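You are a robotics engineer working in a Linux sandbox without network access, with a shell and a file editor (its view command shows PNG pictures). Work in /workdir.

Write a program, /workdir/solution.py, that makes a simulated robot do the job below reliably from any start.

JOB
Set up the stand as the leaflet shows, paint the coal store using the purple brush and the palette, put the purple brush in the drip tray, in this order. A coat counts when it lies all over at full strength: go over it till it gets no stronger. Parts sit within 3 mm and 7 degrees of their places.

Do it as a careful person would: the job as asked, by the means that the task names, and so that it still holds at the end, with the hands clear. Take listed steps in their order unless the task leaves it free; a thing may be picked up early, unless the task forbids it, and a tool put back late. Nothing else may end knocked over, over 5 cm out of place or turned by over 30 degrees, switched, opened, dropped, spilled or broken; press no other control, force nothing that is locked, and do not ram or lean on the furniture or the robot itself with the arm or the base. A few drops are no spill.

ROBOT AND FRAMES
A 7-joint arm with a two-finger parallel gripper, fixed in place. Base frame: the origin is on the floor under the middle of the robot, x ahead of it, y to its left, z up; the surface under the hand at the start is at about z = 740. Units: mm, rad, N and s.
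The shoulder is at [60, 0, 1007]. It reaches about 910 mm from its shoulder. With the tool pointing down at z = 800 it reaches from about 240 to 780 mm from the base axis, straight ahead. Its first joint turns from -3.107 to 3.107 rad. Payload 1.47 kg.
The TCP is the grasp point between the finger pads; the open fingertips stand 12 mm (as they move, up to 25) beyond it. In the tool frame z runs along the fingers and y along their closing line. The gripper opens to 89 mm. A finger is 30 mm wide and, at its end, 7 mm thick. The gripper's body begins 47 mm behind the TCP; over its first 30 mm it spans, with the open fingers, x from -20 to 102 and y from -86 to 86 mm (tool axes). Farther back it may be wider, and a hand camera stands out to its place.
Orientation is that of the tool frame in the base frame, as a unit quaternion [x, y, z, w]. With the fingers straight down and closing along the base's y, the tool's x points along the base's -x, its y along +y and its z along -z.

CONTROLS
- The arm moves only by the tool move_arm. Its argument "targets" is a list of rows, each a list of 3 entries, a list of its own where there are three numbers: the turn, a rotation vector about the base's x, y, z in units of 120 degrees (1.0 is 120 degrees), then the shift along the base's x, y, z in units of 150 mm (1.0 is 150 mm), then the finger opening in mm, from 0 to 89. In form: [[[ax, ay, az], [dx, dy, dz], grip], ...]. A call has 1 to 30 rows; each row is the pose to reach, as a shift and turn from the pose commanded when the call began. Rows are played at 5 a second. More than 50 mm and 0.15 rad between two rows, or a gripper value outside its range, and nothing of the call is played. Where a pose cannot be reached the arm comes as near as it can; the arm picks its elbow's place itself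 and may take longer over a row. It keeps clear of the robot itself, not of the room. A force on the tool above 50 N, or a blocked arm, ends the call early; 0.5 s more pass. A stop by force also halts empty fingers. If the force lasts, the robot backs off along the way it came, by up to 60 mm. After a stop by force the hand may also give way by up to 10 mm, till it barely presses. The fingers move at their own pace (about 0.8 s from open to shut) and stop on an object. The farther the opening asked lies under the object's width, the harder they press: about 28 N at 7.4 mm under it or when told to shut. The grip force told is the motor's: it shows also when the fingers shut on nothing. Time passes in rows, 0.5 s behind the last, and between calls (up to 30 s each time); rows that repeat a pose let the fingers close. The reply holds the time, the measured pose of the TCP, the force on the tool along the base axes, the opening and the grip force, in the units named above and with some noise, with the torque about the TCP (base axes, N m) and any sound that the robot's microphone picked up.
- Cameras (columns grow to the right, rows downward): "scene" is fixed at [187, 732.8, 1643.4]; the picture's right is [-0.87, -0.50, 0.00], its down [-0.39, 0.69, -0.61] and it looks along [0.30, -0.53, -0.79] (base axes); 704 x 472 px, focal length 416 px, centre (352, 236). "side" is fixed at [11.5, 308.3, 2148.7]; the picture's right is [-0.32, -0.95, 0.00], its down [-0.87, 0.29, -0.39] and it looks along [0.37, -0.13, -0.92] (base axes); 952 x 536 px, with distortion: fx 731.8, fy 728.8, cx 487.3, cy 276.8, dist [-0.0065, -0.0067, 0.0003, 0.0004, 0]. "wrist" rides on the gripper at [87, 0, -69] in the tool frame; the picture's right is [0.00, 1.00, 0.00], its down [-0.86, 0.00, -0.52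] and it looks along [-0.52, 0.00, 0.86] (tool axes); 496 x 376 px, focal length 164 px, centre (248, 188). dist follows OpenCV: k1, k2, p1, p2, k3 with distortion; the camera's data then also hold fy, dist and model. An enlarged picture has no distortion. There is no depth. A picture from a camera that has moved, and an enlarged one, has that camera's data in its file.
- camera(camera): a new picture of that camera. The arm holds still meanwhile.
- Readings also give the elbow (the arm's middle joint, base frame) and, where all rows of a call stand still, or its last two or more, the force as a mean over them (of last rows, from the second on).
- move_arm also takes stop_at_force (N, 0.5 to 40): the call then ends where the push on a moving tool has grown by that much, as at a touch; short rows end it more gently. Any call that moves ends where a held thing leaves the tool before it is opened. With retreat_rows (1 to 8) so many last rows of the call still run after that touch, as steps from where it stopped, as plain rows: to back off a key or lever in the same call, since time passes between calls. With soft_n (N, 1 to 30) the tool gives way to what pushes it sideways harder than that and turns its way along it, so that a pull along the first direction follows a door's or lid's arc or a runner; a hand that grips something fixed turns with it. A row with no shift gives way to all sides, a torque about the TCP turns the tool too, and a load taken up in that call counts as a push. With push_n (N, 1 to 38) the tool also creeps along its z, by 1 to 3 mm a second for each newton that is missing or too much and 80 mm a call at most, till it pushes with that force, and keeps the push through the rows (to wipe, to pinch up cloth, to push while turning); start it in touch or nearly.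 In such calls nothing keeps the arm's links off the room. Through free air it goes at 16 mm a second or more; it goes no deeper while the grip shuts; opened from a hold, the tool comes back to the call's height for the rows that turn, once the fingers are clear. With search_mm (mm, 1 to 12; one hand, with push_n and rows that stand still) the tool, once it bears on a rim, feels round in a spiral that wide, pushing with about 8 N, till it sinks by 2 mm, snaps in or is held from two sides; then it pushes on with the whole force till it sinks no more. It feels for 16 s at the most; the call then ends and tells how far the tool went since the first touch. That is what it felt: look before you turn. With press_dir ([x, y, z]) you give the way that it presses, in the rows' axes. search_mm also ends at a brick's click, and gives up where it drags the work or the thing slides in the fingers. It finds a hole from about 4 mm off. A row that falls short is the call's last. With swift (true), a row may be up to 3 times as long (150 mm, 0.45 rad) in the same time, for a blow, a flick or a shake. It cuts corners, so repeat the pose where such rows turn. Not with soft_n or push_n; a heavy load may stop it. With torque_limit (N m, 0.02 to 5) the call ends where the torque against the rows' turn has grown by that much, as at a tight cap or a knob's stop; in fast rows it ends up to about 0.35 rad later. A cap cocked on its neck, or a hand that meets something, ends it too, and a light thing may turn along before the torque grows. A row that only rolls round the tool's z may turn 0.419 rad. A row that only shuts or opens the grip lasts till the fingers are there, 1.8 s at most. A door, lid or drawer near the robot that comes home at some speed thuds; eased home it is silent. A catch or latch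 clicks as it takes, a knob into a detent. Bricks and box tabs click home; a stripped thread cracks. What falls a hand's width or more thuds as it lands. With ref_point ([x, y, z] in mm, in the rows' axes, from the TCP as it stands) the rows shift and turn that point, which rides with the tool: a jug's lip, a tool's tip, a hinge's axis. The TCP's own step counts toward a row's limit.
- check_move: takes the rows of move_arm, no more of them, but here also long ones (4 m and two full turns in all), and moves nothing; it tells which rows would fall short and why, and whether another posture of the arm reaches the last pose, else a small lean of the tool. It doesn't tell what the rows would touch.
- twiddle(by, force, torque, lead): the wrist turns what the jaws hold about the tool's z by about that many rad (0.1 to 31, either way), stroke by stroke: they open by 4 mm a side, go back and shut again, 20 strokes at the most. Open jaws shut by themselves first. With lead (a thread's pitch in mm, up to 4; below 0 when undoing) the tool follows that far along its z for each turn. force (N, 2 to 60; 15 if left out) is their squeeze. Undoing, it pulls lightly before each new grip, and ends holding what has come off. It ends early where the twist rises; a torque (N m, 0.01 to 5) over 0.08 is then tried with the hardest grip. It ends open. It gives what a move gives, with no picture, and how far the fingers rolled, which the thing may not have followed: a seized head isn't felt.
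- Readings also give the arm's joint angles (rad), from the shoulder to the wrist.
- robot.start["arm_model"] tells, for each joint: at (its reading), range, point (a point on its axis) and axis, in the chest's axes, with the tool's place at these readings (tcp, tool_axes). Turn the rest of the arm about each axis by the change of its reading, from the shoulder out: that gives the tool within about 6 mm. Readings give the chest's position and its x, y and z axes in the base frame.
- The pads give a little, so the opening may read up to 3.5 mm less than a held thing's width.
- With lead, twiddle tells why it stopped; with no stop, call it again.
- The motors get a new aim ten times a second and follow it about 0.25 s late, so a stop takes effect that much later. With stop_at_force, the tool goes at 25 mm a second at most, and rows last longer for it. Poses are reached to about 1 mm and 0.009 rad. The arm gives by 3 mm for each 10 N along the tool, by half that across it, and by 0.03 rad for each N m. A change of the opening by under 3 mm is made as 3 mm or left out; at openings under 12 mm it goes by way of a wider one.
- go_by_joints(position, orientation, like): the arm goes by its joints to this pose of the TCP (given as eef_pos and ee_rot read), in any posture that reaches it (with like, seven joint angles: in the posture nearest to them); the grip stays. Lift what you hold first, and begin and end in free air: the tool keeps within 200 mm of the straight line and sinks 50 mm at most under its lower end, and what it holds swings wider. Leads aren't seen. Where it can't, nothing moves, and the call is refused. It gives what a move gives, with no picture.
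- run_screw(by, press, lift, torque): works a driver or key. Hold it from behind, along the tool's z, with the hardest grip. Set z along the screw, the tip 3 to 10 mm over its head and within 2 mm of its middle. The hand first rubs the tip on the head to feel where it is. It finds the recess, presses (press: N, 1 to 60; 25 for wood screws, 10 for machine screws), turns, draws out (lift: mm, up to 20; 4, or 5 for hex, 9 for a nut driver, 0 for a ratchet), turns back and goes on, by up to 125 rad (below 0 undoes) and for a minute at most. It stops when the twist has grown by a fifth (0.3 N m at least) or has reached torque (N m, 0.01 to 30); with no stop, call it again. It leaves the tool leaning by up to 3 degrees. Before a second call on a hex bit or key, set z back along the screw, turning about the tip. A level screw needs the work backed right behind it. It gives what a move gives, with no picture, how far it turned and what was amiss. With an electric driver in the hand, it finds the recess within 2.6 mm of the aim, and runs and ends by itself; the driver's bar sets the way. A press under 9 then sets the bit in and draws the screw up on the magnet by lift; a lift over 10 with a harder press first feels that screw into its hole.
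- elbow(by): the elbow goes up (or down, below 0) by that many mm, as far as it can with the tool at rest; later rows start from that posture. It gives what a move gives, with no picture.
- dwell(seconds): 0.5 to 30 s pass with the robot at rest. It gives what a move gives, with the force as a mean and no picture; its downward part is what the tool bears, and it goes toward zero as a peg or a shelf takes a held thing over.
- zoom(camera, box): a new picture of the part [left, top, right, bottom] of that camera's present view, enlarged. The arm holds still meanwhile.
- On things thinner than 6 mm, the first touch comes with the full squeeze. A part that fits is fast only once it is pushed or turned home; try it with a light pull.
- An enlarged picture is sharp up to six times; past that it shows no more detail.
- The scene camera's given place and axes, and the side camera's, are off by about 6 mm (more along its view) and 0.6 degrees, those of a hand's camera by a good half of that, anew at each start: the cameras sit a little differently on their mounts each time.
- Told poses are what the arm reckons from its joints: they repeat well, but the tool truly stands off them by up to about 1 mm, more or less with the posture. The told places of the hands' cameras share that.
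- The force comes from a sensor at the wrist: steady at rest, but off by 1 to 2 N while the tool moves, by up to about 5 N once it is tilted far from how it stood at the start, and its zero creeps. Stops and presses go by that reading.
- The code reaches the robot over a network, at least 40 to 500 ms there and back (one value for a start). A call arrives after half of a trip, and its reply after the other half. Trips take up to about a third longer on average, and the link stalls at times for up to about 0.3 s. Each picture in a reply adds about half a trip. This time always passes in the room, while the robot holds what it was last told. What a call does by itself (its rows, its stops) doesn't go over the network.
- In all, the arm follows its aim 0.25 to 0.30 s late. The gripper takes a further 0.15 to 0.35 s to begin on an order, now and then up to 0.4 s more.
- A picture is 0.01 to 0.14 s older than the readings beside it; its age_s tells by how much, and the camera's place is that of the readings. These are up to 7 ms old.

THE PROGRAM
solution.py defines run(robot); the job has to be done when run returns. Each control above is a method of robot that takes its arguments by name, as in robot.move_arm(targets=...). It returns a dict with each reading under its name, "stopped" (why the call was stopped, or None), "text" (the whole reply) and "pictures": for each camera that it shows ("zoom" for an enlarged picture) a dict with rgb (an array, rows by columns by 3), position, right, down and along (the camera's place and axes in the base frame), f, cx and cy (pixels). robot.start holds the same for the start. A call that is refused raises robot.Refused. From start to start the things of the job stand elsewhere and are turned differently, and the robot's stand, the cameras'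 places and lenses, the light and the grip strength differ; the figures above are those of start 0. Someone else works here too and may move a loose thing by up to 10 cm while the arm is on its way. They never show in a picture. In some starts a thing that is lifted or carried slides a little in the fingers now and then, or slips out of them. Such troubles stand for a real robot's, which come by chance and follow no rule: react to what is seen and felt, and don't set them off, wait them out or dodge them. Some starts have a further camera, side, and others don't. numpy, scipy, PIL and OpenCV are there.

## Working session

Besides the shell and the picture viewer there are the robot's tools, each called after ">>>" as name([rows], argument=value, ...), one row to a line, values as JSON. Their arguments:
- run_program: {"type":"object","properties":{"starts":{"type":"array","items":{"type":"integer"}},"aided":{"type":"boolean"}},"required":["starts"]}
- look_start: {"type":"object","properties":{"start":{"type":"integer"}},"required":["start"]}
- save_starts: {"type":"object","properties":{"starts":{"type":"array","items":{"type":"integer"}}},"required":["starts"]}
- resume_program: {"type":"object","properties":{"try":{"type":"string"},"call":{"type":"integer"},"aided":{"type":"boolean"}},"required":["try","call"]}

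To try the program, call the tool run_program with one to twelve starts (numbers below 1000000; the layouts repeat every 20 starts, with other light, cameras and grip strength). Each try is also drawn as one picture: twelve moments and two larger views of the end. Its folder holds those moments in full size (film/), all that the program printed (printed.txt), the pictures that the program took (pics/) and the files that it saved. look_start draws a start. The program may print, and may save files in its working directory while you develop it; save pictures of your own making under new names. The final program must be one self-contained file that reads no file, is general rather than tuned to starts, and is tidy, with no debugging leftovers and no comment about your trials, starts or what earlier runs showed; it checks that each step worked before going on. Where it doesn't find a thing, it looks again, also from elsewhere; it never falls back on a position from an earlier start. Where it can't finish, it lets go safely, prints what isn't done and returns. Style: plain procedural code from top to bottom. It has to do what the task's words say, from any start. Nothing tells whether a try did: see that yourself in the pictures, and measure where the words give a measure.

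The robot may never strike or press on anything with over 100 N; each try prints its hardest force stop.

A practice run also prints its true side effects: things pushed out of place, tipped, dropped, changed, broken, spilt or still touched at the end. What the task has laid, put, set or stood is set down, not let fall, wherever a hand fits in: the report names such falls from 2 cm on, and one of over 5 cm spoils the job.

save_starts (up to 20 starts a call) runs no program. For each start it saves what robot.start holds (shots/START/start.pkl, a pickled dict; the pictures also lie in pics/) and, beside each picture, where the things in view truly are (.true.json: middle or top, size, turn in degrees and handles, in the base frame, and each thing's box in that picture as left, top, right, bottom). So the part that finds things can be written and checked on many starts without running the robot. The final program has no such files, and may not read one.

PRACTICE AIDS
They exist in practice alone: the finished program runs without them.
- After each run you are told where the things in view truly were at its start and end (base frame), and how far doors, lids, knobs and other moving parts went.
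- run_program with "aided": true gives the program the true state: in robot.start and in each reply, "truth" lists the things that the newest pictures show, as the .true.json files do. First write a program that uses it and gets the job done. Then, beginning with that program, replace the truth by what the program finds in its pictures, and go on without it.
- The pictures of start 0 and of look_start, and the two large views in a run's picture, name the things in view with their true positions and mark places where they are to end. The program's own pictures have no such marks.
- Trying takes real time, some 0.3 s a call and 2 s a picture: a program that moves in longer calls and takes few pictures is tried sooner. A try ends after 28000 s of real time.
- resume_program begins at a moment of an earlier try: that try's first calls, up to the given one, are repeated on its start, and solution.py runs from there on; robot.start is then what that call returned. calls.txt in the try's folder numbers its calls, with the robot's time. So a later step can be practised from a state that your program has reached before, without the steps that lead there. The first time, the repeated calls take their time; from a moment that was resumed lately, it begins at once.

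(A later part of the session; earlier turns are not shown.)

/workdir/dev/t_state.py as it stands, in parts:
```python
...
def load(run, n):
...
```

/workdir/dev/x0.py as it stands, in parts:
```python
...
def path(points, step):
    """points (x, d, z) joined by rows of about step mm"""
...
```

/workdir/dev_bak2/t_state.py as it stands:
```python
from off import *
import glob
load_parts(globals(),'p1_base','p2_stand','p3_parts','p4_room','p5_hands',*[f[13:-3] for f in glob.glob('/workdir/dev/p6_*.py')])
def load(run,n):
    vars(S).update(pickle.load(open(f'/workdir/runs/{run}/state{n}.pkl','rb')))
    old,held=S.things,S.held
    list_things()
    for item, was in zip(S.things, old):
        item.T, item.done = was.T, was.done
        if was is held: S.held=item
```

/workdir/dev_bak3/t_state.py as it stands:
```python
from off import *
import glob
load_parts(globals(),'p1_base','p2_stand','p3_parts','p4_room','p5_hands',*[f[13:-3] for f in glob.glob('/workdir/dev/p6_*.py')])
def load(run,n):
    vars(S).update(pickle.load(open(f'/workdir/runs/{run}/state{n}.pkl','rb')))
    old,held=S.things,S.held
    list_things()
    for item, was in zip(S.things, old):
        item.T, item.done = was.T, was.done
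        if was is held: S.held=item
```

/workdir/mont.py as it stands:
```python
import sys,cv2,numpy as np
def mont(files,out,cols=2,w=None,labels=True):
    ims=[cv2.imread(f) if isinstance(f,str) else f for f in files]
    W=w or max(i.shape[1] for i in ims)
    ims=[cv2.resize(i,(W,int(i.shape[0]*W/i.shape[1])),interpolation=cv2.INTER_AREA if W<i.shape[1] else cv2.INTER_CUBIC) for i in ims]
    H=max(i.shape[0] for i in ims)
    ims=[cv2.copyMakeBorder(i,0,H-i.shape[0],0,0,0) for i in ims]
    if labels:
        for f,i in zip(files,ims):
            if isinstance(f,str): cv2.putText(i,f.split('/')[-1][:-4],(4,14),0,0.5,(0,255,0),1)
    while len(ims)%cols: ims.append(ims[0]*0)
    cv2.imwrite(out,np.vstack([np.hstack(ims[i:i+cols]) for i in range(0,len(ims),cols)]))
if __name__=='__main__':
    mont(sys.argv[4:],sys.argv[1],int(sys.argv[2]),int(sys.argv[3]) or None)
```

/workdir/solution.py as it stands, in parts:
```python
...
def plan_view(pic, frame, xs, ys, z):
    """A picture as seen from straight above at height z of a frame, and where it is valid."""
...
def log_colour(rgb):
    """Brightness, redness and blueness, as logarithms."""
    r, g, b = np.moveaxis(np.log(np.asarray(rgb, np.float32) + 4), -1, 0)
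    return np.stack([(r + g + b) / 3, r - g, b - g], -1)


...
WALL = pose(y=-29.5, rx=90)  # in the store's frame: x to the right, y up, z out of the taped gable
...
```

```bash
cd /workdir && grep -A4 -E "coat |TROUBLE" runs/049_start44/log.txt | grep -v -E "lag|travel|AT|TRUTH|--" | awk -F'[][]' '1' | cut -c1-200 | tail -90; ls runs/049_start44 | grep -i wall
```

```text
[110.5] TROUBLE the brown pot slipped out of the fingers
[119.5] CHECKPOINT 70 1
[147.2]   candidate brown pot False 0.74 [-184.38  100.32   35.24] 0.0 143.04 0.08
[147.2]   candidate brown pot True 0.74 [-184.37  100.32   35.24] 0.0 124.24 0.0
[471.8] TROUBLE the palette is not where it was
[481.1] CHECKPOINT 263 1
[508.5]   candidate palette False 0.81 [ 322.54 -189.58    7.17] 0.0 124.65 0.08
[508.5]   candidate palette True 0.77 [ 322.54 -189.48    7.31] 0.0 101.75 0.0
[508.5]   candidate palette True 0.72 [ 322.87 -189.78    8.1 ] 180.0 107.21 -0.01
[1012.5] coat 0.42 0.22 gain 0.47 
 [[0.37 0.43 0.22 0.41]
 [0.47 0.42 0.44 0.39]
 [0.4  0.44 0.45 0.42]
 [0.35 0.46 0.43 0.35]]
[1140.0] coat 0.46 0.28 gain 0.08 
 [[0.46 0.5  0.28 0.43]
 [0.48 0.48 0.46 0.4 ]
 [0.47 0.46 0.5  0.47]
 [0.43 0.45 0.48 0.42]]
[1269.8] coat 0.41 0.15 gain 0.02 
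 [[0.38 0.37 0.15 0.45]
 [0.43 0.44 0.41 0.38]
 [0.44 0.43 0.47 0.41]
 [0.37 0.41 0.44 0.35]]
[1400.6] coat 0.44 0.27 gain 0.12 
 [[0.42 0.46 0.27 0.48]
 [0.47 0.42 0.46 0.36]
 [0.49 0.44 0.46 0.41]
 [0.42 0.48 0.44 0.37]]
[1529.7] coat 0.44 0.18 gain 0.05 
 [[0.43 0.47 0.18 0.47]
 [0.49 0.42 0.44 0.33]
 [0.46 0.43 0.46 0.46]
 [0.38 0.45 0.43 0.36]]
[1529.7] TROUBLE the coat does not come to full strength
[1529.7] CHECKPOINT 779 1
[1531.5] store 0.65 [-0.01  0.08  0.05] [-0.02  0.01  0.  ]
[1664.9] coat 0.41 0.21 gain 0.02 
 [[0.39 0.42 0.21 0.38]
 [0.48 0.39 0.46 0.43]
 [0.41 0.42 0.44 0.4 ]
 [0.39 0.41 0.45 0.34]]
[1795.2] coat 0.42 0.23 gain 0.08 
 [[0.43 0.45 0.23 0.45]
 [0.49 0.47 0.45 0.37]
 [0.47 0.43 0.42 0.39]
 [0.4  0.41 0.42 0.35]]
[1927.6] coat 0.44 0.28 gain 0.08 
 [[0.43 0.45 0.28 0.45]
 [0.47 0.43 0.47 0.39]
 [0.47 0.46 0.46 0.47]
 [0.4  0.44 0.43 0.39]]
[2060.5] coat 0.46 0.29 gain 0.03 
 [[0.45 0.46 0.29 0.47]
 [0.49 0.46 0.47 0.37]
 [0.47 0.49 0.47 0.46]
 [0.42 0.47 0.44 0.4 ]]
[2187.6] coat 0.45 0.27 gain 0.02 
 [[0.44 0.46 0.27 0.45]
 [0.45 0.47 0.49 0.38]
 [0.44 0.47 0.44 0.45]
 [0.39 0.46 0.45 0.4 ]]
[2187.6] TROUBLE the coat does not come to full strength
[2202.8] CHECKPOINT 1088 2
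[2229.6]   candidate purple brush False 0.47 [  97.99 -118.26   15.76] 90.0 169.48 0.5
[2440.8] coat 0.42 0.29 gain 0.04 
 [[0.38 0.46 0.29 0.45]
 [0.42 0.42 0.46 0.42]
 [0.45 0.43 0.48 0.42]
 [0.38 0.4  0.41 0.37]]
```

```bash
cd /workdir && grep -h -E "\] coat " runs/049_start4[0-35-9]/log.txt | cut -c1-200; cat dev/hook.py
```

```text
[956.5] coat 0.42 0.34 gain 0.43 
[1097.4] coat 0.4 0.36 gain 0.04 
[903.6] coat 0.4 0.39 gain 0.47 
[1030.1] coat 0.42 0.39 gain 0.07 
[964.1] coat 0.44 0.35 gain 0.5 
[1100.5] coat 0.48 0.43 gain 0.09 
[980.0] coat 0.41 0.29 gain 0.49 
[1096.1] coat 0.42 0.35 gain 0.07 
[995.2] coat 0.43 0.32 gain 0.48 
[1125.6] coat 0.42 0.33 gain 0.03 
[854.4] coat 0.42 0.38 gain 0.48 
[978.4] coat 0.42 0.37 gain 0.07 
[1056.2] coat 0.45 0.35 gain 0.55 
[1208.8] coat 0.46 0.37 gain 0.06 
[932.1] coat 0.46 0.4 gain 0.49 
[1061.4] coat 0.44 0.38 gain 0.03 
[1289.1] coat 0.41 0.36 gain 0.46 
[1419.8] coat 0.44 0.38 gain 0.08 


import pickle, time, os
np.set_printoptions(precision=2, suppress=True, linewidth=200)
_log = []
def note(*a):
    with open("log.txt", "a") as f:
        print(f"[{S.reply.get('clock')}]", *[round(float(v), 2) if isinstance(v, (float, np.floating)) else v for v in a], file=f)
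def debug_fit(item, T, pic):
    k = 2
    im = cv2.resize(pic.rgb, None, fx=k, fy=k, interpolation=cv2.INTER_CUBIC)[..., ::-1].copy()
    for u, v in seen_edges(item.shape, T, pic)[1]:
        cv2.circle(im, (int(((u + .5) * k - .5) * 16), int(((v + .5) * k - .5) * 16)), 14, (0, 255, 0), -1, cv2.LINE_AA, 4)
    _log.append(1)
    note('   fit picture', len(_log))
    cv2.imwrite(f"fit{len(_log):03d}_{item.name.replace(' ', '_')}.jpg", im)
    tr = [t for t in S.reply.get("truth", [])]
    pickle.dump(dict(name=item.name, T=T, pic=SimpleNamespace(**{k: v for k, v in vars(pic).items() if k != "clear"}), stand=S.stand, held=S.held is item, width=S.width, truth=tr), open(f"fit{len(_log):03d}.pkl", "wb"))

def note_truth(item):
    if "truth" not in S.reply: return
    S.reply = S.robot.dwell(seconds=0.5)
    key = {"brown pot": "brown", "red pot": "red paint", "cream pot": "cream", "grey pot": "grey", "red brush": "round brush"}.get(item.name, item.name)
    for t in S.reply.get("truth", []):
        if key in t["name"]:
            c = apply(inv(S.stand), t.get("centre", t.get("top")))
            note("      TRUTH", t["name"], c, "yaw", (t.get("yaw", 0) - bearing(S.stand[:, 0]) + 180) % 360 - 180, "tilt", t.get("tilt"), "foot", t.get("foot_top_z"))
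_where = {}
class _Count:
    def __init__(self, robot, n=0):
        self._r, self.n, self.start, self.Refused = robot, n, robot.start, robot.Refused
    def __getattr__(self, name):
        f = getattr(self._r, name)
        def g(**k):
            self.n += 1
            r = f(**k)
            for t in r.get("truth", []):
                if "centre" in t and (S.held is None or norm(np.subtract(t["centre"], r.get("eef_pos", S.tool[:3, 3]))) > 90) and hasattr(S, "stand"):
                    known = _where.setdefault(t["name"], [])
                    c = np.array(t["centre"])
                    if all(norm(c - k0) > 6 for k0 in known):
                        if len(known) >= (2 if t["name"] in ("thimble cup", "red round brush") else 1) and (norm(c[:2] - r.get("eef_pos", S.tool[:3, 3])[:2]) > 30 or S.held is None or c[2] < S.tool[2, 3] - 60):
                            note("      AT", t["name"], apply(inv(S.stand), c), "tilt", t.get("tilt"), "hand", apply(inv(S.stand), r.get("eef_pos", S.tool[:3, 3])))
                        known.append(c)
            return r
        return g
def _plain(pics):
    return [SimpleNamespace(**{k: v for k, v in vars(p).items() if k != "clear"}) for p in pics]
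def checkpoint(label):
    if hasattr(S.robot, "n"):
        note("CHECKPOINT", S.robot.n, label)
        pickle.dump({k: v for k, v in vars(S).items() if k not in ("robot", "layer", "maps", "first_look")}, open(f"state{S.robot.n}.pkl", "wb"))
        if not os.path.exists("first.pkl") and hasattr(S, "first_look"): pickle.dump(_plain(S.first_look), open("first.pkl", "wb"))
_run, _get_ready = run, get_ready
def get_ready(robot):
    if robot.start["clock"] > 1:
        states = [(line.split(), pickle.load(open("/workdir/runs/%s/state%s.pkl" % tuple(line.split()), "rb"))) for line in open("/workdir/resume.txt") if line.strip()]
        (folder, n), state = min(states, key=lambda s: norm(s[1]["joints"] - robot.start["joint angles"]) + 0.001 * abs(s[1]["reply"]["clock"] - robot.start["clock"]))
        S.view, S.bare, S.painted, S.inspected, S.least_bend = None, None, False, False, WRIST_BENT
        vars(S).update(state)
        S.robot = _Count(robot, int(n))
        first = f"/workdir/runs/{folder}/first.pkl"
        S.first_look = pickle.load(open(first, "rb")) if os.path.exists(first) else pickle.load(open(f"/workdir/sv/{folder.split('start')[1]}.pkl", "rb"))["pics"]
        old, held = S.things, S.held
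        list_things()
        for item, was in zip(S.things, old):
            item.T, item.done, item.dropped = was.T, was.done, getattr(was, "dropped", False)
            item.doubted = getattr(was, "doubted", False); item.lost = getattr(was, "lost", item.dropped)
            item.home = was.home if hasattr(was, "home") else None
        if not hasattr(old[0], "home"):
            for item in S.things:
                if item.shape is BRUSH:
                    T, item.T = item.T, None
                    locate(item, S.first_look); item.T = T
        S.held = next((item for item, was in zip(S.things, old) if was is held), None)
        read(robot.start)
        if int(folder[:3]) < 38: find_leaflet(S.first_look)
        note("RESUMED", folder, n)
    else:
        _get_ready(_Count(robot))
def debug_wall(pic):
    _log.append(1)
    im = plan_view(pic, S.store.T @ pose(y=-29, rx=90), np.arange(-28, 28, 0.2), np.arange(-2, 70, 0.2), 0)[0][::-1]
    cv2.imwrite(f'w_{len(_log):03d}.png', im[..., ::-1])
    pickle.dump((SimpleNamespace(**{k: v for k, v in vars(pic).items() if k != "clear"}), S.store.T, S.wood), open(f'w_{len(_log):03d}.pkl', 'wb'))
```

```bash
cd /workdir && ls runs/049_start44/w_*.png && python3 mont.py /tmp/w44.png 7 220 runs/049_start44/w_*.png
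```

```text
runs/049_start44/w_079.png
runs/049_start44/w_088.png
runs/049_start44/w_097.png
runs/049_start44/w_106.png
runs/049_start44/w_115.png
runs/049_start44/w_124.png
runs/049_start44/w_125.png
runs/049_start44/w_134.png
runs/049_start44/w_143.png
runs/049_start44/w_152.png
runs/049_start44/w_161.png
runs/049_start44/w_170.png
runs/049_start44/w_176.png
runs/049_start44/w_185.png
```

View /tmp/w44.png

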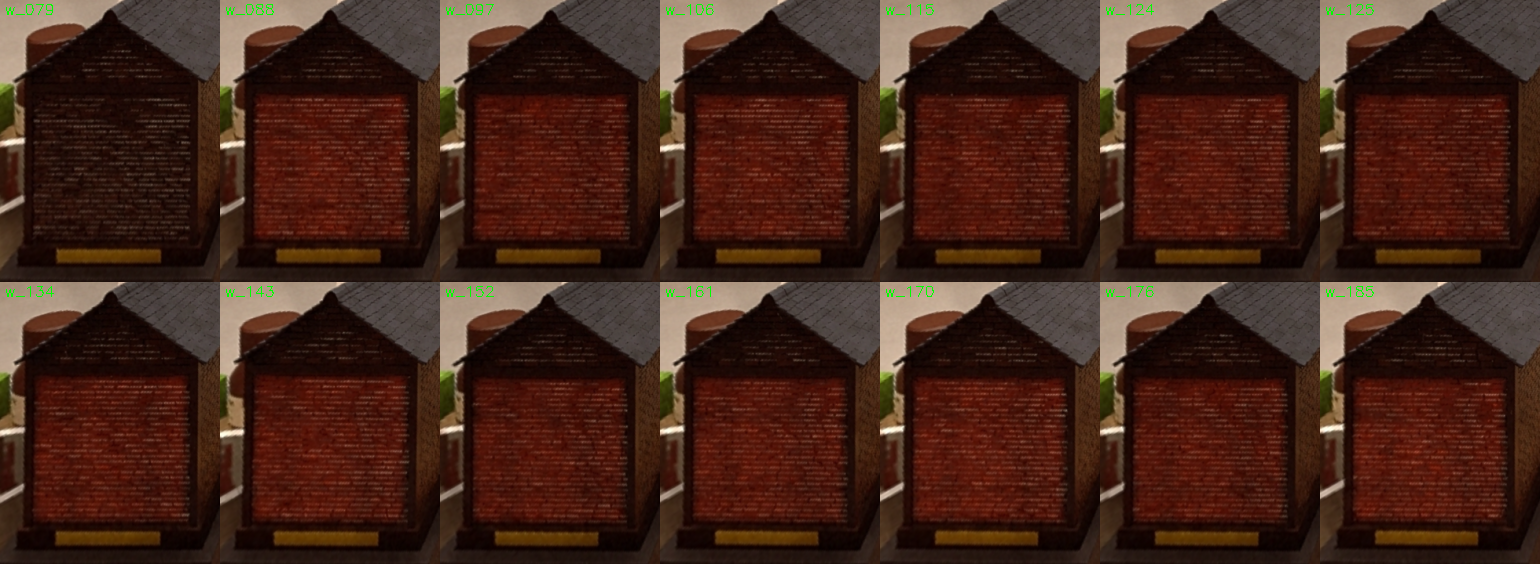

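```bash
cd /workdir && grep -n -A12 "^def log_colour\|^def plan_view\|^def colour_at" dev/p*.py | cut -c1-200; cat dev/t_state.py | head -30; ls -d runs/0[34]*/ | wc -l; ls runs/0[34]*/w_*.pkl | wc -l
```

```text
dev/p1_base.py:412:def plan_view(pic, frame, xs, ys, z):
dev/p1_base.py-413-    """A picture as seen from straight above at height z of a frame, and where it is valid."""
dev/p1_base.py-414-    if not hasattr(pic, "clear"):
dev/p1_base.py-415-        pic.clear = np.zeros(pic.rgb.shape[:2], np.uint8)
dev/p1_base.py-416-        pic.clear[3:-3, 3:-3] = 1
dev/p1_base.py-417-        if pic.blockers:
dev/p1_base.py-418-            v, u = np.mgrid[:pic.rgb.shape[0]:4, :pic.rgb.shape[1]:4]
dev/p1_base.py-419-            rays = np.c_[(np.c_[u.ravel(), v.ravel()] - pic.centre) / pic.f, np.ones(u.size)]
dev/p1_base.py-420-            free = ~hidden(apply(pic.frame, 400 * rays), pic.frame[:3, 3], pic.blockers, 3)
dev/p1_base.py-421-            pic.clear &= cv2.resize(free.reshape(u.shape).astype(np.uint8), pic.clear.shape[::-1])
dev/p1_base.py-422-    grid = (inv(pic.frame) @ frame @ pose(xs[0], ys[0], z))[:3, [0, 1, 3]] * [xs[1] - xs[0], ys[1] - ys[0], 1]
dev/p1_base.py-423-    lens = np.array([[pic.f, 0, pic.centre[0]], [0, pic.f, pic.centre[1]], [0, 0, 1]])
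dev/p1_base.py-424-    image, clear = (cv2.warpPerspective(a, lens @ grid, (len(xs), len(ys)), flags=cv2.INTER_LINEAR | cv2.WARP_INVERSE_MAP)
--
dev/p1_base.py:430:def log_colour(rgb):
dev/p1_base.py-431-    """Brightness, redness and blueness, as logarithms."""
dev/p1_base.py-432-    r, g, b = np.moveaxis(np.log(np.asarray(rgb, np.float32) + 4), -1, 0)
dev/p1_base.py-433-    return np.stack([(r + g + b) / 3, r - g, b - g], -1)
dev/p1_base.py-434-
--
dev/p3_parts.py:85:def colour_at(pics, points, blockers=()):
dev/p3_parts.py-86-    """The colour of some points in the pictures that show them, leaving out glare."""
dev/p3_parts.py-87-    seen = []
dev/p3_parts.py-88-    for pic in pics:
dev/p3_parts.py-89-        uv = project(pic, points)
dev/p3_parts.py-90-        keep = in_view(pic, uv) & ~hidden(points, pic.frame[:3, 3], [*pic.blockers, *blockers], 1)
dev/p3_parts.py-91-        seen.append(log_colour(sample(pic.rgb, uv[None])[0, keep]))
dev/p3_parts.py-92-    seen = np.vstack(seen)
dev/p3_parts.py-93-    return np.median(seen[seen[:, 0] <= np.quantile(seen[:, 0], 0.6)], axis=0) if len(seen) else np.full(3, 9.0)
dev/p3_parts.py-94-
dev/p3_parts.py-95-
dev/p3_parts.py-96-def colour_gap(seen, expected):
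dev/p3_parts.py-97-    weights = np.float32([0.4, 1, 1])
import sys, glob, pickle, os
sys.path.insert(0, '/workdir')
import solution as s
from solution import *
def load(run, n):
    S.least_bend = WRIST_BENT
    vars(S).update(pickle.load(open(f'/workdir/runs/{run}/state{n}.pkl', 'rb')))
    old, held = S.things, S.held
    list_things()
    for item, was in zip(S.things, old):
        item.T, item.done, item.dropped, item.home = was.T, was.done, was.dropped, was.home; item.lost = getattr(was, 'lost', was.dropped)
        if was is held: S.held = item
    f = f'/workdir/runs/{run}/first.pkl'
    if os.path.exists(f): S.first_look = pickle.load(open(f, 'rb'))
s.note = lambda *a: print(*[round(float(v), 2) if isinstance(v, (float, np.floating)) else v for v in a]) if 'candidate' not in str(a[0]) else None
def draw(out='/workdir/tmp_map.png', extra=()):
    map_room()
    im = cv2.applyColorMap(np.clip(S.maps[0] * 2, 0, 255).astype(np.uint8), cv2.COLORMAP_TURBO)
    for p, c in extra:
        for q in np.atleast_2d(p): cv2.circle(im, tuple(int(v) for v in (apply(inv(S.stand), q)[:2] - MAP_CORNER) / MAP_CELL), 1, c, -1)
    cv2.circle(im, tuple(int(v) for v in (apply(inv(S.stand), S.pivots[0])[:2] - MAP_CORNER) / MAP_CELL), 6, (255, 255, 255), -1)
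    cv2.imwrite(out, cv2.resize(im[::-1], None, fx=1.6, fy=1.6))
71
224
```

```bash
cd /workdir && cat > dev/t_wall2.py <<'EOF'
import sys, glob, pickle
sys.path.insert(0, '/workdir')
from solution import *
def squares(a):
    return a.reshape(4, a.shape[0] // 4, 4, a.shape[1] // 4).transpose(0, 2, 1, 3).reshape(4, 4, -1)
M = {
 'mean': lambda im: log_colour(cv2.resize(im, (4, 4), interpolation=cv2.INTER_AREA))[..., 1],
 'median': lambda im: np.median(squares(log_colour(im)[..., 1]), -1),
 'q75': lambda im: np.quantile(squares(log_colour(im)[..., 1]), 0.75, axis=-1),
 'q85': lambda im: np.quantile(squares(log_colour(im)[..., 1]), 0.85, axis=-1),
 'open': lambda im: log_colour(cv2.resize(cv2.morphologyEx(im, cv2.MORPH_OPEN, np.ones((5, 1))), (4, 4), interpolation=cv2.INTER_AREA))[..., 1],
 'erode': lambda im: log_colour(cv2.resize(cv2.erode(im, np.ones((5, 1))), (4, 4), interpolation=cv2.INTER_AREA))[..., 1],
}
res = {k: [] for k in M}
for d in sorted(glob.glob('/workdir/runs/0[34]*/')):
    fs = sorted(glob.glob(d + 'w_*.pkl'))
    if len(fs) < 3: continue
    ims = []
    for f in fs:
        pic, T, wood = pickle.load(open(f, 'rb'))
        ims.append(plan_view(pic, T @ WALL, np.arange(-16, 16, 0.25), np.arange(12, 44, 0.25), 0)[0].astype(np.float32))
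    line = d.split('/')[-2] + f' {len(fs):2d}'
    for k, m in M.items():
        r = np.array([m(im) for im in ims])
        coat = r[1:] - r[0]
        med = np.median(coat, (1, 2))
        ok = med > 0.15
        if ok.sum() < 2: continue
        ratio = (coat.min((1, 2)) / med)[ok]
        gain = (np.diff(r[1:][ok], axis=0).max((1, 2)) / med[ok][1:])
        res[k].append((ratio[1:].min(), gain.max(), med[ok].mean()))
        line += f' | {k} {med[ok].mean():.2f} {ratio[1:].min():.2f} {gain.max():.2f}'
    print(line)
for k in M:
    a = np.array(res[k]); print(k, np.quantile(a[:, 0], [0, .1, .5]), np.quantile(a[:, 1], [.5, .9, 1]), np.quantile(a[:, 2], [0, .5, 1]))
EOF
python3 dev/t_wall2.py | cut -c1-200 | tail -36
```

```text
041_start21  4 | mean 0.42 0.78 0.31 | median 0.42 0.80 0.35 | q75 0.42 0.81 0.35 | q85 0.43 0.80 0.34 | open 0.43 0.78 0.29 | erode 0.43 0.79 0.30
041_start22  3 | mean 0.39 0.85 0.30 | median 0.40 0.86 0.27 | q75 0.41 0.84 0.21 | q85 0.40 0.83 0.17 | open 0.40 0.87 0.18 | erode 0.40 0.81 0.17
041_start23  3 | mean 0.39 0.83 0.14 | median 0.39 0.81 0.18 | q75 0.39 0.85 0.14 | q85 0.38 0.82 0.15 | open 0.39 0.85 0.14 | erode 0.39 0.79 0.10
041_start24  4 | mean 0.42 0.78 0.28 | median 0.41 0.77 0.25 | q75 0.40 0.88 0.23 | q85 0.40 0.86 0.24 | open 0.41 0.82 0.29 | erode 0.40 0.79 0.26
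041_start25  4 | mean 0.47 0.84 0.42 | median 0.47 0.86 0.39 | q75 0.45 0.90 0.36 | q85 0.43 0.91 0.37 | open 0.44 0.91 0.39 | erode 0.43 0.91 0.38
041_start26  4 | mean 0.42 0.75 0.17 | median 0.41 0.80 0.20 | q75 0.42 0.82 0.24 | q85 0.42 0.83 0.28 | open 0.41 0.82 0.27 | erode 0.41 0.82 0.33
041_start28  3 | mean 0.39 0.80 0.14 | median 0.40 0.74 0.10 | q75 0.40 0.71 0.15 | q85 0.40 0.77 0.24 | open 0.40 0.82 0.13 | erode 0.40 0.83 0.16
041_start29  4 | mean 0.41 0.72 0.30 | median 0.41 0.72 0.30 | q75 0.41 0.78 0.31 | q85 0.41 0.78 0.32 | open 0.41 0.76 0.31 | erode 0.41 0.74 0.32
044_start26  3 | mean 0.40 0.89 0.03 | median 0.41 0.89 0.05 | q75 0.40 0.90 0.10 | q85 0.39 0.86 0.13 | open 0.40 0.88 0.13 | erode 0.39 0.89 0.12
045_start30 16
045_start32  3 | mean 0.43 0.77 0.22 | median 0.43 0.84 0.23 | q75 0.43 0.80 0.20 | q85 0.43 0.84 0.19 | open 0.43 0.85 0.20 | erode 0.43 0.84 0.19
045_start33  4 | mean 0.39 0.85 0.14 | median 0.39 0.83 0.16 | q75 0.40 0.85 0.21 | q85 0.40 0.86 0.24 | open 0.38 0.89 0.15 | erode 0.39 0.88 0.16
045_start34  5 | mean 0.45 0.69 0.44 | median 0.45 0.66 0.46 | q75 0.48 0.67 0.44 | q85 0.48 0.69 0.39 | open 0.47 0.71 0.43 | erode 0.47 0.71 0.41
045_start35  3 | mean 0.43 0.86 0.16 | median 0.43 0.87 0.15 | q75 0.41 0.89 0.13 | q85 0.39 0.85 0.13 | open 0.40 0.92 0.08 | erode 0.38 0.90 0.07
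045_start36  3 | mean 0.42 0.80 0.00 | median 0.43 0.81 0.01 | q75 0.45 0.79 -0.04 | q85 0.45 0.75 -0.02 | open 0.45 0.81 -0.03 | erode 0.45 0.81 -0.03
045_start37  3 | mean 0.42 0.86 0.11 | median 0.42 0.86 0.13 | q75 0.42 0.87 0.14 | q85 0.41 0.91 0.17 | open 0.42 0.84 0.11 | erode 0.42 0.86 0.12
045_start38  4 | mean 0.44 0.78 0.19 | median 0.42 0.82 0.14 | q75 0.37 0.81 0.20 | q85 0.35 0.71 0.21 | open 0.36 0.77 0.22 | erode 0.36 0.74 0.20
045_start39  4 | mean 0.41 0.82 0.15 | median 0.42 0.83 0.18 | q75 0.42 0.82 0.14 | q85 0.42 0.78 0.16 | open 0.42 0.84 0.15 | erode 0.41 0.83 0.14
047_start27  3 | mean 0.43 0.87 0.00 | median 0.43 0.78 0.01 | q75 0.33 0.72 0.03 | q85 0.28 0.62 -0.00 | open 0.31 0.73 0.06 | erode 0.29 0.69 0.08
048_start31  3 | mean 0.38 0.80 0.04 | median 0.37 0.78 0.03 | q75 0.39 0.78 0.04 | q85 0.38 0.75 0.06 | open 0.39 0.82 0.05 | erode 0.39 0.81 0.07
049_start40  5 | mean 0.41 0.85 0.17 | median 0.42 0.82 0.26 | q75 0.41 0.82 0.27 | q85 0.40 0.79 0.31 | open 0.41 0.87 0.19 | erode 0.41 0.86 0.21
049_start41  5 | mean 0.40 0.78 0.18 | median 0.41 0.76 0.20 | q75 0.40 0.67 0.17 | q85 0.39 0.59 0.16 | open 0.40 0.59 0.20 | erode 0.39 0.52 0.19
049_start42  5 | mean 0.46 0.71 0.14 | median 0.45 0.69 0.22 | q75 0.45 0.83 0.14 | q85 0.46 0.80 0.15 | open 0.46 0.83 0.14 | erode 0.46 0.78 0.15
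049_start43  3 | mean 0.40 0.76 0.15 | median 0.39 0.74 0.26 | q75 0.36 0.88 0.22 | q85 0.35 0.85 0.24 | open 0.38 0.82 0.24 | erode 0.36 0.82 0.24
049_start44 14 | mean 0.43 0.36 0.34 | median 0.42 0.44 0.37 | q75 0.40 0.65 0.31 | q85 0.39 0.58 0.34 | open 0.41 0.71 0.28 | erode 0.40 0.69 0.31
049_start45  3 | mean 0.42 0.85 0.13 | median 0.42 0.84 0.11 | q75 0.41 0.85 0.07 | q85 0.40 0.82 0.07 | open 0.42 0.83 0.05 | erode 0.41 0.86 0.06
049_start46  4 | mean 0.43 0.85 0.20 | median 0.43 0.82 0.22 | q75 0.44 0.85 0.19 | q85 0.45 0.88 0.18 | open 0.43 0.85 0.12 | erode 0.44 0.84 0.11
049_start47  3 | mean 0.46 0.80 0.11 | median 0.46 0.79 0.10 | q75 0.45 0.86 0.08 | q85 0.44 0.85 0.09 | open 0.44 0.88 0.09 | erode 0.44 0.87 0.11
049_start48  4 | mean 0.42 0.81 0.17 | median 0.42 0.78 0.19 | q75 0.41 0.81 0.15 | q85 0.40 0.81 0.16 | open 0.41 0.84 0.13 | erode 0.41 0.84 0.15
049_start49  3 | mean 0.42 0.89 0.17 | median 0.41 0.81 0.13 | q75 0.40 0.80 0.14 | q85 0.39 0.78 0.18 | open 0.40 0.83 0.10 | erode 0.40 0.78 0.13
mean [0.36 0.73 0.82] [0.17 0.37 0.77] [0.38 0.42 0.47]
median [0.44 0.72 0.81] [0.2  0.37 0.76] [0.37 0.43 0.47]
q75 [0.65 0.71 0.81] [0.17 0.36 0.83] [0.33 0.42 0.48]
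q85 [0.58 0.69 0.79] [0.18 0.39 0.79] [0.28 0.41 0.48]
open [0.59 0.73 0.83] [0.17 0.32 0.82] [0.31 0.42 0.47]
erode [0.52 0.7  0.81] [0.17 0.36 0.81] [0.29 0.41 0.47]
```

```bash
cd /workdir && cp -r dev dev_bak6 && cat dev/p1_base.py
```

```text
"""Set up the painting stand, paint the coal store's taped gable, lay the brush in the drip tray.

Poses are 4x4 matrices; lengths are in mm and angles in degrees (joint angles in rad).
The stand's frame has its origin on the table under the stand's middle, with x to the
right and y to the back as the leaflet draws it.
"""
from functools import lru_cache
from itertools import combinations, product
from types import SimpleNamespace

import cv2
import numpy as np
from scipy.optimize import least_squares
from scipy.spatial import ConvexHull
from scipy.spatial.transform import Rotation

S = SimpleNamespace()  # what is known about the robot and the room


class Trouble(Exception):
    """A step did not work."""


# ---------------------------------------------------------------- geometry

inv = np.linalg.inv
norm = np.linalg.norm


def pose(x=0, y=0, z=0, rx=0, ry=0, rz=0):
    """A shift and a turn, the turn given as a rotation vector."""
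    T = np.eye(4)
    T[:3, :3] = Rotation.from_rotvec([rx, ry, rz], degrees=True).as_matrix()
    T[:3, 3] = x, y, z
    return T


def apply(T, points):
    return np.asarray(points, float) @ np.swapaxes(T[..., :3, :3], -1, -2) + T[..., None, :3, 3] \
        if T.ndim > 2 else np.asarray(points, float) @ T[:3, :3].T + T[:3, 3]


def turn_of(T):
    return Rotation.from_matrix(T[..., :3, :3]).as_rotvec(degrees=True)


def bearing(v):
    return np.degrees(np.arctan2(v[1], v[0]))


def raised(T, dz):
    return pose(z=dz) @ T


def hand(heading, tilt=0):
    """Fingers down, the camera's side towards heading, then leaning that way by tilt."""
    return pose(rz=heading) @ pose(ry=-tilt) @ pose(rx=180)


def ring(r, z, x=0, y=0, n=48):
    a = np.arange(n) * 2 * np.pi / n
    return np.c_[x + r * np.cos(a), y + r * np.sin(a), np.full(n, z)]


def oblong(w, d, z, x=0, y=0):
    return np.array([[x + i * w / 2, y + j * d / 2, z] for i, j in ((-1, -1), (1, -1), (1, 1), (-1, 1))])


def block(w, d, z0, z1, x=0, y=0):
    return np.vstack([oblong(w, d, z0, x, y), oblong(w, d, z1, x, y)])


def bevelled(w, d, z0, z1, below, above):
    return np.vstack([oblong(w - 2 * below, d - 2 * below, z0), block(w, d, z0 + below, z1 - above),
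                      oblong(w - 2 * above, d - 2 * above, z1)])


def turned(*profile, n=48):
    return np.vstack([ring(r, z, n=n) for r, z in profile])


def make_shape(solids, marks=(), step=2.5):
    """Convex solids, with closed lines marked on their tops, as points along their edges.

    An edge row holds: point, direction, the two faces' normals, 0 smooth / 1 sharp / 2 mark.
    """
    planes, edges = [], []
    for corners in solids:
        hull = ConvexHull(corners)
        planes.append(np.unique(hull.equations.round(4), axis=0))
        for i, others in enumerate(hull.neighbors):
            for k, j in enumerate(others):
                n1, n2 = hull.equations[[i, j], :3]
                if i < j and n1 @ n2 < 0.9999:
                    edges.append((*corners[np.delete(hull.simplices[i], k)], n1, n2, n1 @ n2 < 0.78))
    for line in marks:
        edges += [(a, b, (0, 0, 1), (0, 0, 1), 2) for a, b in zip(line, np.roll(line, -1, 0))]
    rows = []
    for a, b, n1, n2, kind in edges:
        n = max(1, round(norm(b - a) / step))
        rows += [np.r_[a + (b - a) * (i + 0.5) / n, (b - a) / norm(b - a), n1, n2, kind] for i in range(n)]
    return SimpleNamespace(solids=solids, corners=np.vstack(solids), planes=planes, edges=np.array(rows))


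def thin_walled(shape, wall):
    """A round shape that is open at the top: its rim shows the outer edge on the far side, the inner on the near side."""
    radius, _, height = shape.corners.max(0)
    rim, k = shape.edges[:, 2] == height, 1 - wall / radius
    shape.edges[rim, 12] = 0
    shape.edges = np.vstack([shape.edges, shape.edges[rim] * [k, k, 1, 1, 1, 1, -1, -1, 1, -1, -1, 1, 1]])
    return shape


# ---------------------------------------------------------------- the things' shapes

TABLE_Z = 740
STAND_TOP = 22
STAND = make_shape(
    [block(304, 156, 0, STAND_TOP)],
    [ring(r, STAND_TOP, x, y, n) for r, x, y, n in (
        (17.4, -90, 50, 32), (17.4, -30, 50, 32), (17.4, 30, 50, 32), (17.4, 90, 50, 32),
        (13.4, -126, -10, 28), (13.4, -126, -56, 28), (22.4, -62, -32, 40), (17.3, 0, -44, 32),
        (4.7, 130, 8, 16), (4.7, 130, -48, 16))]
    + [oblong(21.2, 33.2, STAND_TOP, -134, 50), oblong(43.1, 53.1, STAND_TOP, 62, -32)], step=4)
POT = make_shape([turned((15.7, 0), (17, 1.3), (17, 45.5), (13, 54)), turned((13, 54), (13, 69), (12, 70))])
CUP = thin_walled(make_shape([turned((12.3, 0), (14.8, 26))]), 0.9)
BEAKER = make_shape([turned((20.7, 0), (22, 1.3), (22, 48))], [ring(19, 48)])
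SPONGE = make_shape([bevelled(20, 32, 0, 30, 1.5, 1.5)])
HANDLE = make_shape([turned((15.5, 0), (17, 1.5), (17, 45), (16, 48)), bevelled(12, 12, 48, 57, 0, 1.5)], step=1.5)
PALETTE = make_shape([bevelled(42, 52, 0, 16, 1.3, 0)], [ring(12.9, 18)])
CRADLE = make_shape([block(53.6, 68, 0, 14)], [oblong(47.2, 61.4, 14), oblong(13, 13, 10)])
STORE = make_shape([block(46.2, 60, 0, 7), block(43.4, 59, 7, 49.3), np.vstack([oblong(49.5, 60, 49.3), oblong(0.2, 60, 67.3)])])
TAPE = np.linspace([-10, -30, 5], [10, -30, 5], 9)  # points on the store's tape
GABLE = np.vstack([TAPE, [[-22, -30, 47], [22, -30, 47], [0, -31, 66]]])
TRAY = make_shape([block(180, 50, 0, 4), *[block(180, 4, 4, 12, y=y) for y in (-23, 23)], *[block(4, 50, 4, 12, x) for x in (-88, 88)]])
TRAY.edges = make_shape([block(180, 50, 10, 12)], step=4).edges  # only its rim's outside shows clearly
SHEET = pose(z=5, rx=60)
LEAFLET = make_shape([apply(SHEET, block(420, 297, -3, 0, y=148.5))],
                     [apply(SHEET, oblong(w, d, 0, x, y)) for w, d, x, y in ((402, 131, 0, 72.5), (201, 131, 0, 72.5), (83, 42.5, 151, 63.7))], step=6)
BRUSH = make_shape([turned((3.2, 0), (4.2, 1.3), (4.4, 30), (4.9, 70), (4.25, 112.2), n=32), turned((4.25, 112.2), (3.4, 136), n=32),
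                    turned((3.3, 136), (3.45, 139), (2.3, 145), (0.4, 150), n=16)], step=2.5)


# ---------------------------------------------------------------- the arm

WRIST_BENT, WRIST_BENT_BACK = 0.12, -1.2  # the least bend of the wrist as a rule, and at need


def read(reply):
    S.reply = reply
    S.tool = pose(*reply["eef_pos"], *Rotation.from_quat(reply["ee_rot"]).as_rotvec(degrees=True))
    S.joints = np.array(reply["joint angles"])
    S.width = reply["width"]
    return reply


def learn_arm(start):
    model = start["arm_model"]
    axes, origin = np.array(start["chest axes"]).T, np.array(start["chest position"])
    S.axes = np.array(model["axis"]) @ axes.T
    S.axes /= norm(S.axes, axis=1, keepdims=True)
    S.pivots = np.array(model["point"]) @ axes.T + origin
    S.rest_joints, S.limits, S.least_bend = np.array(model["at"]), np.array(model["range"]), WRIST_BENT
    turn = Rotation.from_matrix(axes @ np.array(model["tool_axes"]).T).as_rotvec(degrees=True)
    S.rest_tool = pose(*axes @ model["tcp"] + origin, *turn)


def forward(q):
    """Tool poses, joint axes and joint places for rows of joint angles."""
    T = np.tile(np.eye(4), (len(q), 1, 1))
    axes, pivots = [], []
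    for j in range(7):
        axes.append(T[:, :3, :3] @ S.axes[j])
        pivots.append(T[:, :3, :3] @ S.pivots[j] + T[:, :3, 3])
        T[:, :3, :3] = T[:, :3, :3] @ Rotation.from_rotvec(np.outer(q[:, j] - S.rest_joints[j], S.axes[j])).as_matrix()
        T[:, :3, 3] = pivots[-1] - T[:, :3, :3] @ S.pivots[j]
    return T @ S.rest_tool, np.stack(axes, 1), np.stack(pivots, 1)


def inverse(goals, near=None):
    """Elbow-up joint angles for tool poses, and whether each is reached with room to spare."""
    goals = np.reshape(goals, (-1, 4, 4))
    if near is None:
        q = np.tile([0, 0.2, 0, 2.1, 0, 0.85, 0], (len(goals), 1))
        q[:, 0] = bearing_from_shoulder(goals[:, :3, 3].T) * np.pi / 180
        D = inv(forward(q)[0]) @ goals
        q[:, 6] = np.arctan2(D[:, 1, 0] - D[:, 0, 1], D[:, 0, 0] + D[:, 1, 1])
    else:
        q = np.broadcast_to(near, (len(goals), 7))
    low = np.maximum(S.limits[:, 0] + 0.2, [-3, -3, -3, 0.5, -2.4, S.least_bend, -3])
    high = S.limits[:, 1] - [0.1, 0.1, 0.1, 0.08, 0.65, 0.1, 0.2]
    for i in range(24):
        T, axes, pivots = forward(q)
        error = np.c_[(goals - T)[:, :3, 3] / 300, np.radians(turn_of(goals @ inv(T)))]
        J = np.concatenate([np.cross(axes, T[:, None, :3, 3] - pivots) / 300, axes], 2)
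        wish = -q * [0, 0, 0.4, 0, 0.03, 0, 0] * (i < 18)
        rest = error - np.einsum("nj,njk->nk", wish, J)
        step = wish + (J @ np.linalg.solve(J.swapaxes(1, 2) @ J + 1e-3 * np.eye(6), rest[..., None]))[..., 0]
        q = np.clip(q + step / np.maximum(1, abs(step).max(1, keepdims=True) / 0.4), low, high)
    return q, norm(error, axis=1) < 0.003


def bearing_from_shoulder(p):
    return bearing([p[0] - S.pivots[0, 0], p[1] - S.pivots[0, 1]])


def command(control, **arguments):
    """Call one of the robot's controls; return why it was stopped, if it was."""
    try:
        return read(getattr(S.robot, control)(**arguments))["stopped"]
    except S.robot.Refused as refusal:
        raise Trouble(f"the arm cannot go there ({refusal})")


def play(rows, **options):
    """Play rows of (turn, shift) with the present finger opening."""
    targets = [[(np.asarray(turn) / 120).tolist(), (np.asarray(shift) / 150).tolist(), float(S.grip)]
               for turn, shift in rows]
    stopped = command("move_arm", targets=targets, **options)
    if S.held is not None and "left the tool" in (stopped or ""):
        name, S.held = S.held.name, None
        raise Trouble(f"the {name} slipped out of the fingers")
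    return stopped


def move(goal, step=30, **options):
    """Go straight to a pose; return why the move was stopped, if it was."""
    shift, turn = (goal - S.tool)[:3, 3], turn_of(goal @ inv(S.tool))
    if norm(turn) < 0.5:
        turn = 0 * turn
    n = int(np.clip(np.ceil(max(norm(shift) / step, norm(turn) / 6)), 1, 29))
    return play([(turn * min(i, n) / n, shift * min(i, n) / n) for i in range(1, n + 2)], **options)


def fingers(opening):
    S.grip = np.clip(opening, 0, 89)
    play([(np.zeros(3), np.zeros(3))] * 3)


def swing(goal, q):
    """Go to a pose by the joints."""
    stopped = command("go_by_joints", position=goal[:3, 3].tolist(), like=q.tolist(),
                      orientation=Rotation.from_matrix(goal[:3, :3]).as_quat().tolist())
    command("dwell", seconds=0.5)
    if stopped:
        raise Trouble(stopped)


def tip_reach(opening):
    """How far the fingertips stand beyond the TCP: the fingers swing on 55 mm links."""
    return np.sqrt(55 ** 2 - (opening / 2 - 9) ** 2) - 30


def gripper_solids(opening):
    """The fingers and the gripper's body in the tool's frame."""
    profile = (15.5, 0, 0), (15.5, 7, 0), (6, 14, -8), (15.5, 32, -64), (15.5, 0, -64)
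    return [np.array([[end * x, side * (opening / 2 + y), tip_reach(opening) + z] for x, y, z in profile for end in (-1, 1)])
            for side in (-1, 1)] + [block(42, max(100, opening + 84), -150, -46)]


# ---------------------------------------------------------------- pictures

NOMINAL_CAMERA = pose(86.6, 0, -69.3) @ pose(ry=-31.08) @ pose(rz=90)


def picture(raw, mount=None):
    """A picture with its camera's pose; mount is given for the camera on the hand."""
    frame = np.eye(4)
    frame[:3] = np.c_[raw["right"], raw["down"], raw["along"], raw["position"]]
    pic = SimpleNamespace(rgb=raw["rgb"], f=raw["f"], centre=np.array([raw["cx"], raw["cy"]]) - 0.5,
                          frame=frame, blockers=[])
    if mount is not None:
        pic.tool = frame @ inv(NOMINAL_CAMERA)
        pic.tool[:3, 3] = S.tool[:3, 3]
        pic.frame = pic.tool @ mount
        pic.blockers = [ConvexHull(apply(pic.tool, solid)).equations for solid in gripper_solids(S.width)]
    return pic


def zoom(u, v, times):
    w, h = 248 / times, 188 / times
    u, v = float(np.clip(u, w, 496 - w)), float(np.clip(v, h, 376 - h))
    return picture(S.robot.zoom(camera="wrist", box=[u - w, v - h, u + w, v + h])["pictures"]["zoom"], S.mount)


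def photo(points, margin=10):
    """The largest picture from the hand, up to 2.5 pixels a mm, that shows these points with a margin around them."""
    local = apply(inv(S.tool @ S.mount), np.reshape(points, (-1, 3)))
    local = np.vstack([local + [margin, margin, 0], local - [margin, margin, 0]])
    uv = np.clip(164 * local[:, :2] / np.maximum(local[:, 2:], 10) + [248, 188], 0, [496, 376])
    times = np.clip(min(*[496, 376] / (np.ptp(uv, axis=0) + 1), 2.5 * local[:, 2].mean() / 164), 1, 6)
    return zoom(*(uv.min(0) + uv.max(0)) / 2, times)


def project(pic, points):
    local = (points - pic.frame[:3, 3]) @ pic.frame[:3, :3]
    return pic.f * local[..., :2] / np.maximum(local[..., 2:], 1e-3) + pic.centre


def sample(image, uv):
    uv = np.clip(uv, -9, 9999).astype(np.float32)
    return cv2.remap(image, uv[..., 0], uv[..., 1], cv2.INTER_LINEAR)


def in_view(pic, uv, border=3):
    return ((uv > border) & (uv < np.array(pic.rgb.shape[1::-1]) - 1 - border)).all(-1)


def hidden(points, eye, solids, grow):
    """Which points have one of the convex solids, grown by so much, between them and the eye."""
    result = np.zeros(len(points), bool)
    for planes in solids:
        a = points @ planes[:, :3].T + planes[:, 3] - grow
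        b = eye @ planes[:, :3].T + planes[:, 3] - grow
        t = a / (a - b + 1e-9)
        enter, leave = np.where(a > 0, np.where(b > 0, 9, t), 0), np.where((a <= 0) & (b > 0), t, 1)
        result |= enter.max(1) < leave.min(1)
    return result


def placed_planes(shape, T):
    return [planes @ inv(T) for planes in shape.planes]


def seen_edges(shape, T, pic, blockers=()):
    """The edge points that a picture should show, their pixels and the edges' normals there."""
    eye = apply(inv(T), pic.frame[:3, 3])
    E = shape.edges
    faces = [((eye - E[:, :3]) * E[:, k:k + 3]).sum(1) > 0 for k in (6, 9)]
    E = E[np.where(E[:, 12] > 0, faces[0] | faces[1], faces[0] != faces[1])]
    E = E[(E[:, 12] == 2) | ~hidden(E[:, :3], eye, shape.planes, -0.15)]
    points = apply(T, E[:, :3])
    uv = project(pic, points)
    along = project(pic, apply(T, E[:, :3] + E[:, 3:6])) - uv
    keep = in_view(pic, uv) & ~hidden(points, pic.frame[:3, 3], [*pic.blockers, *blockers], 1.0)
    along = along[keep] / (norm(along[keep], axis=1, keepdims=True) + 1e-9)
    return points[keep], uv[keep], along[:, ::-1] * [-1, 1]


def edge_field(rgb, blur):
    """Edge direction (as the doubled angle), of length near 1 on a clear edge and 0 elsewhere."""
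    image = cv2.GaussianBlur(rgb.astype(np.float32), (0, 0), 0.8)
    gx, gy = cv2.Scharr(image, -1, 1, 0) / 32, cv2.Scharr(image, -1, 0, 1) / 32
    xx, yy, xy = (gx * gx).sum(2), (gy * gy).sum(2), (gx * gy).sum(2)
    field = np.dstack([xx - yy, 2 * xy]) / (xx + yy + 12)[..., None]
    return cv2.GaussianBlur(field, (0, 0), blur) if blur else field


def doubled(normals):
    return np.c_[normals[:, 0] ** 2 - normals[:, 1] ** 2, 2 * normals[:, 0] * normals[:, 1]]


def edge_offsets(pic, uv, normals, reach):
    """How far along each normal the strongest edge lies, in pixels, and a weight for it."""
    steps = np.arange(-reach - 1, reach + 1.1, 0.5)
    line = uv[:, None] + steps[:, None] * normals[:, None]
    light = cv2.GaussianBlur((pic.rgb.astype(np.float32) / 255) ** 2.2, (0, 0), 0.7)
    profile = sum(sample(light, line + k * normals[:, None, ::-1] * [1, -1]) for k in (-1.5, 0, 1.5)) / 3
    slope = norm(profile[:, 2:] - profile[:, :-2], axis=2) * 116 / (profile.mean((1, 2))[:, None] + 0.003) ** 0.55
    k, i = slope[:, 1:-1].argmax(1) + 1, np.arange(len(uv))
    a, b, c = slope[i, k - 1], slope[i, k], slope[i, k + 1]
    offsets = steps[k + 1] + np.clip(0.25 * (a - c) / np.minimum(a - 2 * b + c, -1e-6), -0.25, 0.25)
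    return offsets, np.clip((b - 1.5) / 4, 0, 1) * (b >= a) * (b >= c) * in_view(pic, uv, reach + 2)


def fit(shape, T, pics, spread, about=None, blockers=(), search=True):
    """Lay a shape's edges on the pictures' edges.

    The pose may change by about spread (three shifts, three turns) in the frame about.
    Returns the pose and the share of the edges that are really there.
    """
    about = T if about is None else about
    basis = np.diag(spread)[np.flatnonzero(spread)].astype(float)
    local = inv(about) @ T

    def posed(x):
        return about @ pose(*x @ basis) @ local

    def views(x):
        for pic in pics:
            points, uv, normals = seen_edges(shape, posed(x), pic, blockers)
            if len(points) > 5:
                nudges = [posed(x + 0.01 * e) @ inv(posed(x)) for e in np.eye(len(x))]
                yield pic, uv, normals, np.stack([(project(pic, apply(N, points)) - uv) / 0.01 for N in nudges])

    x = np.zeros(len(basis))
    if search:
        rng = np.random.default_rng(0)
        tries = rng.uniform(-1, 1, (3000, len(x)))
        data = [(edge_field(pic.rgb, 1.5), uv[::k], doubled(normals[::k]), J[:, ::k])
                for pic, uv, normals, J in views(x) for k in [len(uv) // 130 + 1]]
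        for jitter in (0.1, 0.04, 0.015, 0):
            score = sum(np.einsum("tnk,nk->t", sample(field, uv + np.tensordot(tries, J, 1)), directions)
                        for field, uv, directions, J in data) / max(1, sum(len(d[1]) for d in data))
            best = tries[np.argsort(0.015 * (tries ** 2).sum(1) - score)[:25]]
            tries = np.vstack([best, np.repeat(best, 30, 0) + rng.normal(0, jitter, (750, len(x)))])
        x = best[0]
    for reach in (4, 3, 2, 2):
        data = [(*edge_offsets(pic, uv, normals, reach), np.einsum("dnk,nk->nd", J, normals))
                for pic, uv, normals, J in views(x)]
        if not data:
            return T, 0.0
        offsets, weights, J = map(np.concatenate, zip(*data))
        dx = np.zeros(len(x))
        for _ in range(5):
            w = weights / (1 + ((offsets - J @ dx) / (0.3 * reach)) ** 2)
            dx = np.linalg.solve(J.T * w @ J + 6 * np.eye(len(x)), J.T * w @ offsets - 6 * x)
        x = x + dx
    return posed(x), float(np.mean(weights * (abs(offsets - J @ dx) < 1.2)))


def plan_view(pic, frame, xs, ys, z):
    """A picture as seen from straight above at height z of a frame, and where it is valid."""
    if not hasattr(pic, "clear"):
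        pic.clear = np.zeros(pic.rgb.shape[:2], np.uint8)
        pic.clear[3:-3, 3:-3] = 1
        if pic.blockers:
            v, u = np.mgrid[:pic.rgb.shape[0]:4, :pic.rgb.shape[1]:4]
            rays = np.c_[(np.c_[u.ravel(), v.ravel()] - pic.centre) / pic.f, np.ones(u.size)]
            free = ~hidden(apply(pic.frame, 400 * rays), pic.frame[:3, 3], pic.blockers, 3)
            pic.clear &= cv2.resize(free.reshape(u.shape).astype(np.uint8), pic.clear.shape[::-1])
    grid = (inv(pic.frame) @ frame @ pose(xs[0], ys[0], z))[:3, [0, 1, 3]] * [xs[1] - xs[0], ys[1] - ys[0], 1]
    lens = np.array([[pic.f, 0, pic.centre[0]], [0, pic.f, pic.centre[1]], [0, 0, 1]])
    image, clear = (cv2.warpPerspective(a, lens @ grid, (len(xs), len(ys)), flags=cv2.INTER_LINEAR | cv2.WARP_INVERSE_MAP)
                    for a in (pic.rgb, pic.clear))
    ahead = np.add.outer(grid[2, 1] * np.arange(len(ys)), grid[2, 0] * np.arange(len(xs))) > -grid[2, 2]
    return image, (cv2.erode(clear, np.ones((5, 5))) > 0) & ahead


def log_colour(rgb):
    """Brightness, redness and blueness, as logarithms."""
    r, g, b = np.moveaxis(np.log(np.asarray(rgb, np.float32) + 4), -1, 0)
    return np.stack([(r + g + b) / 3, r - g, b - g], -1)
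```

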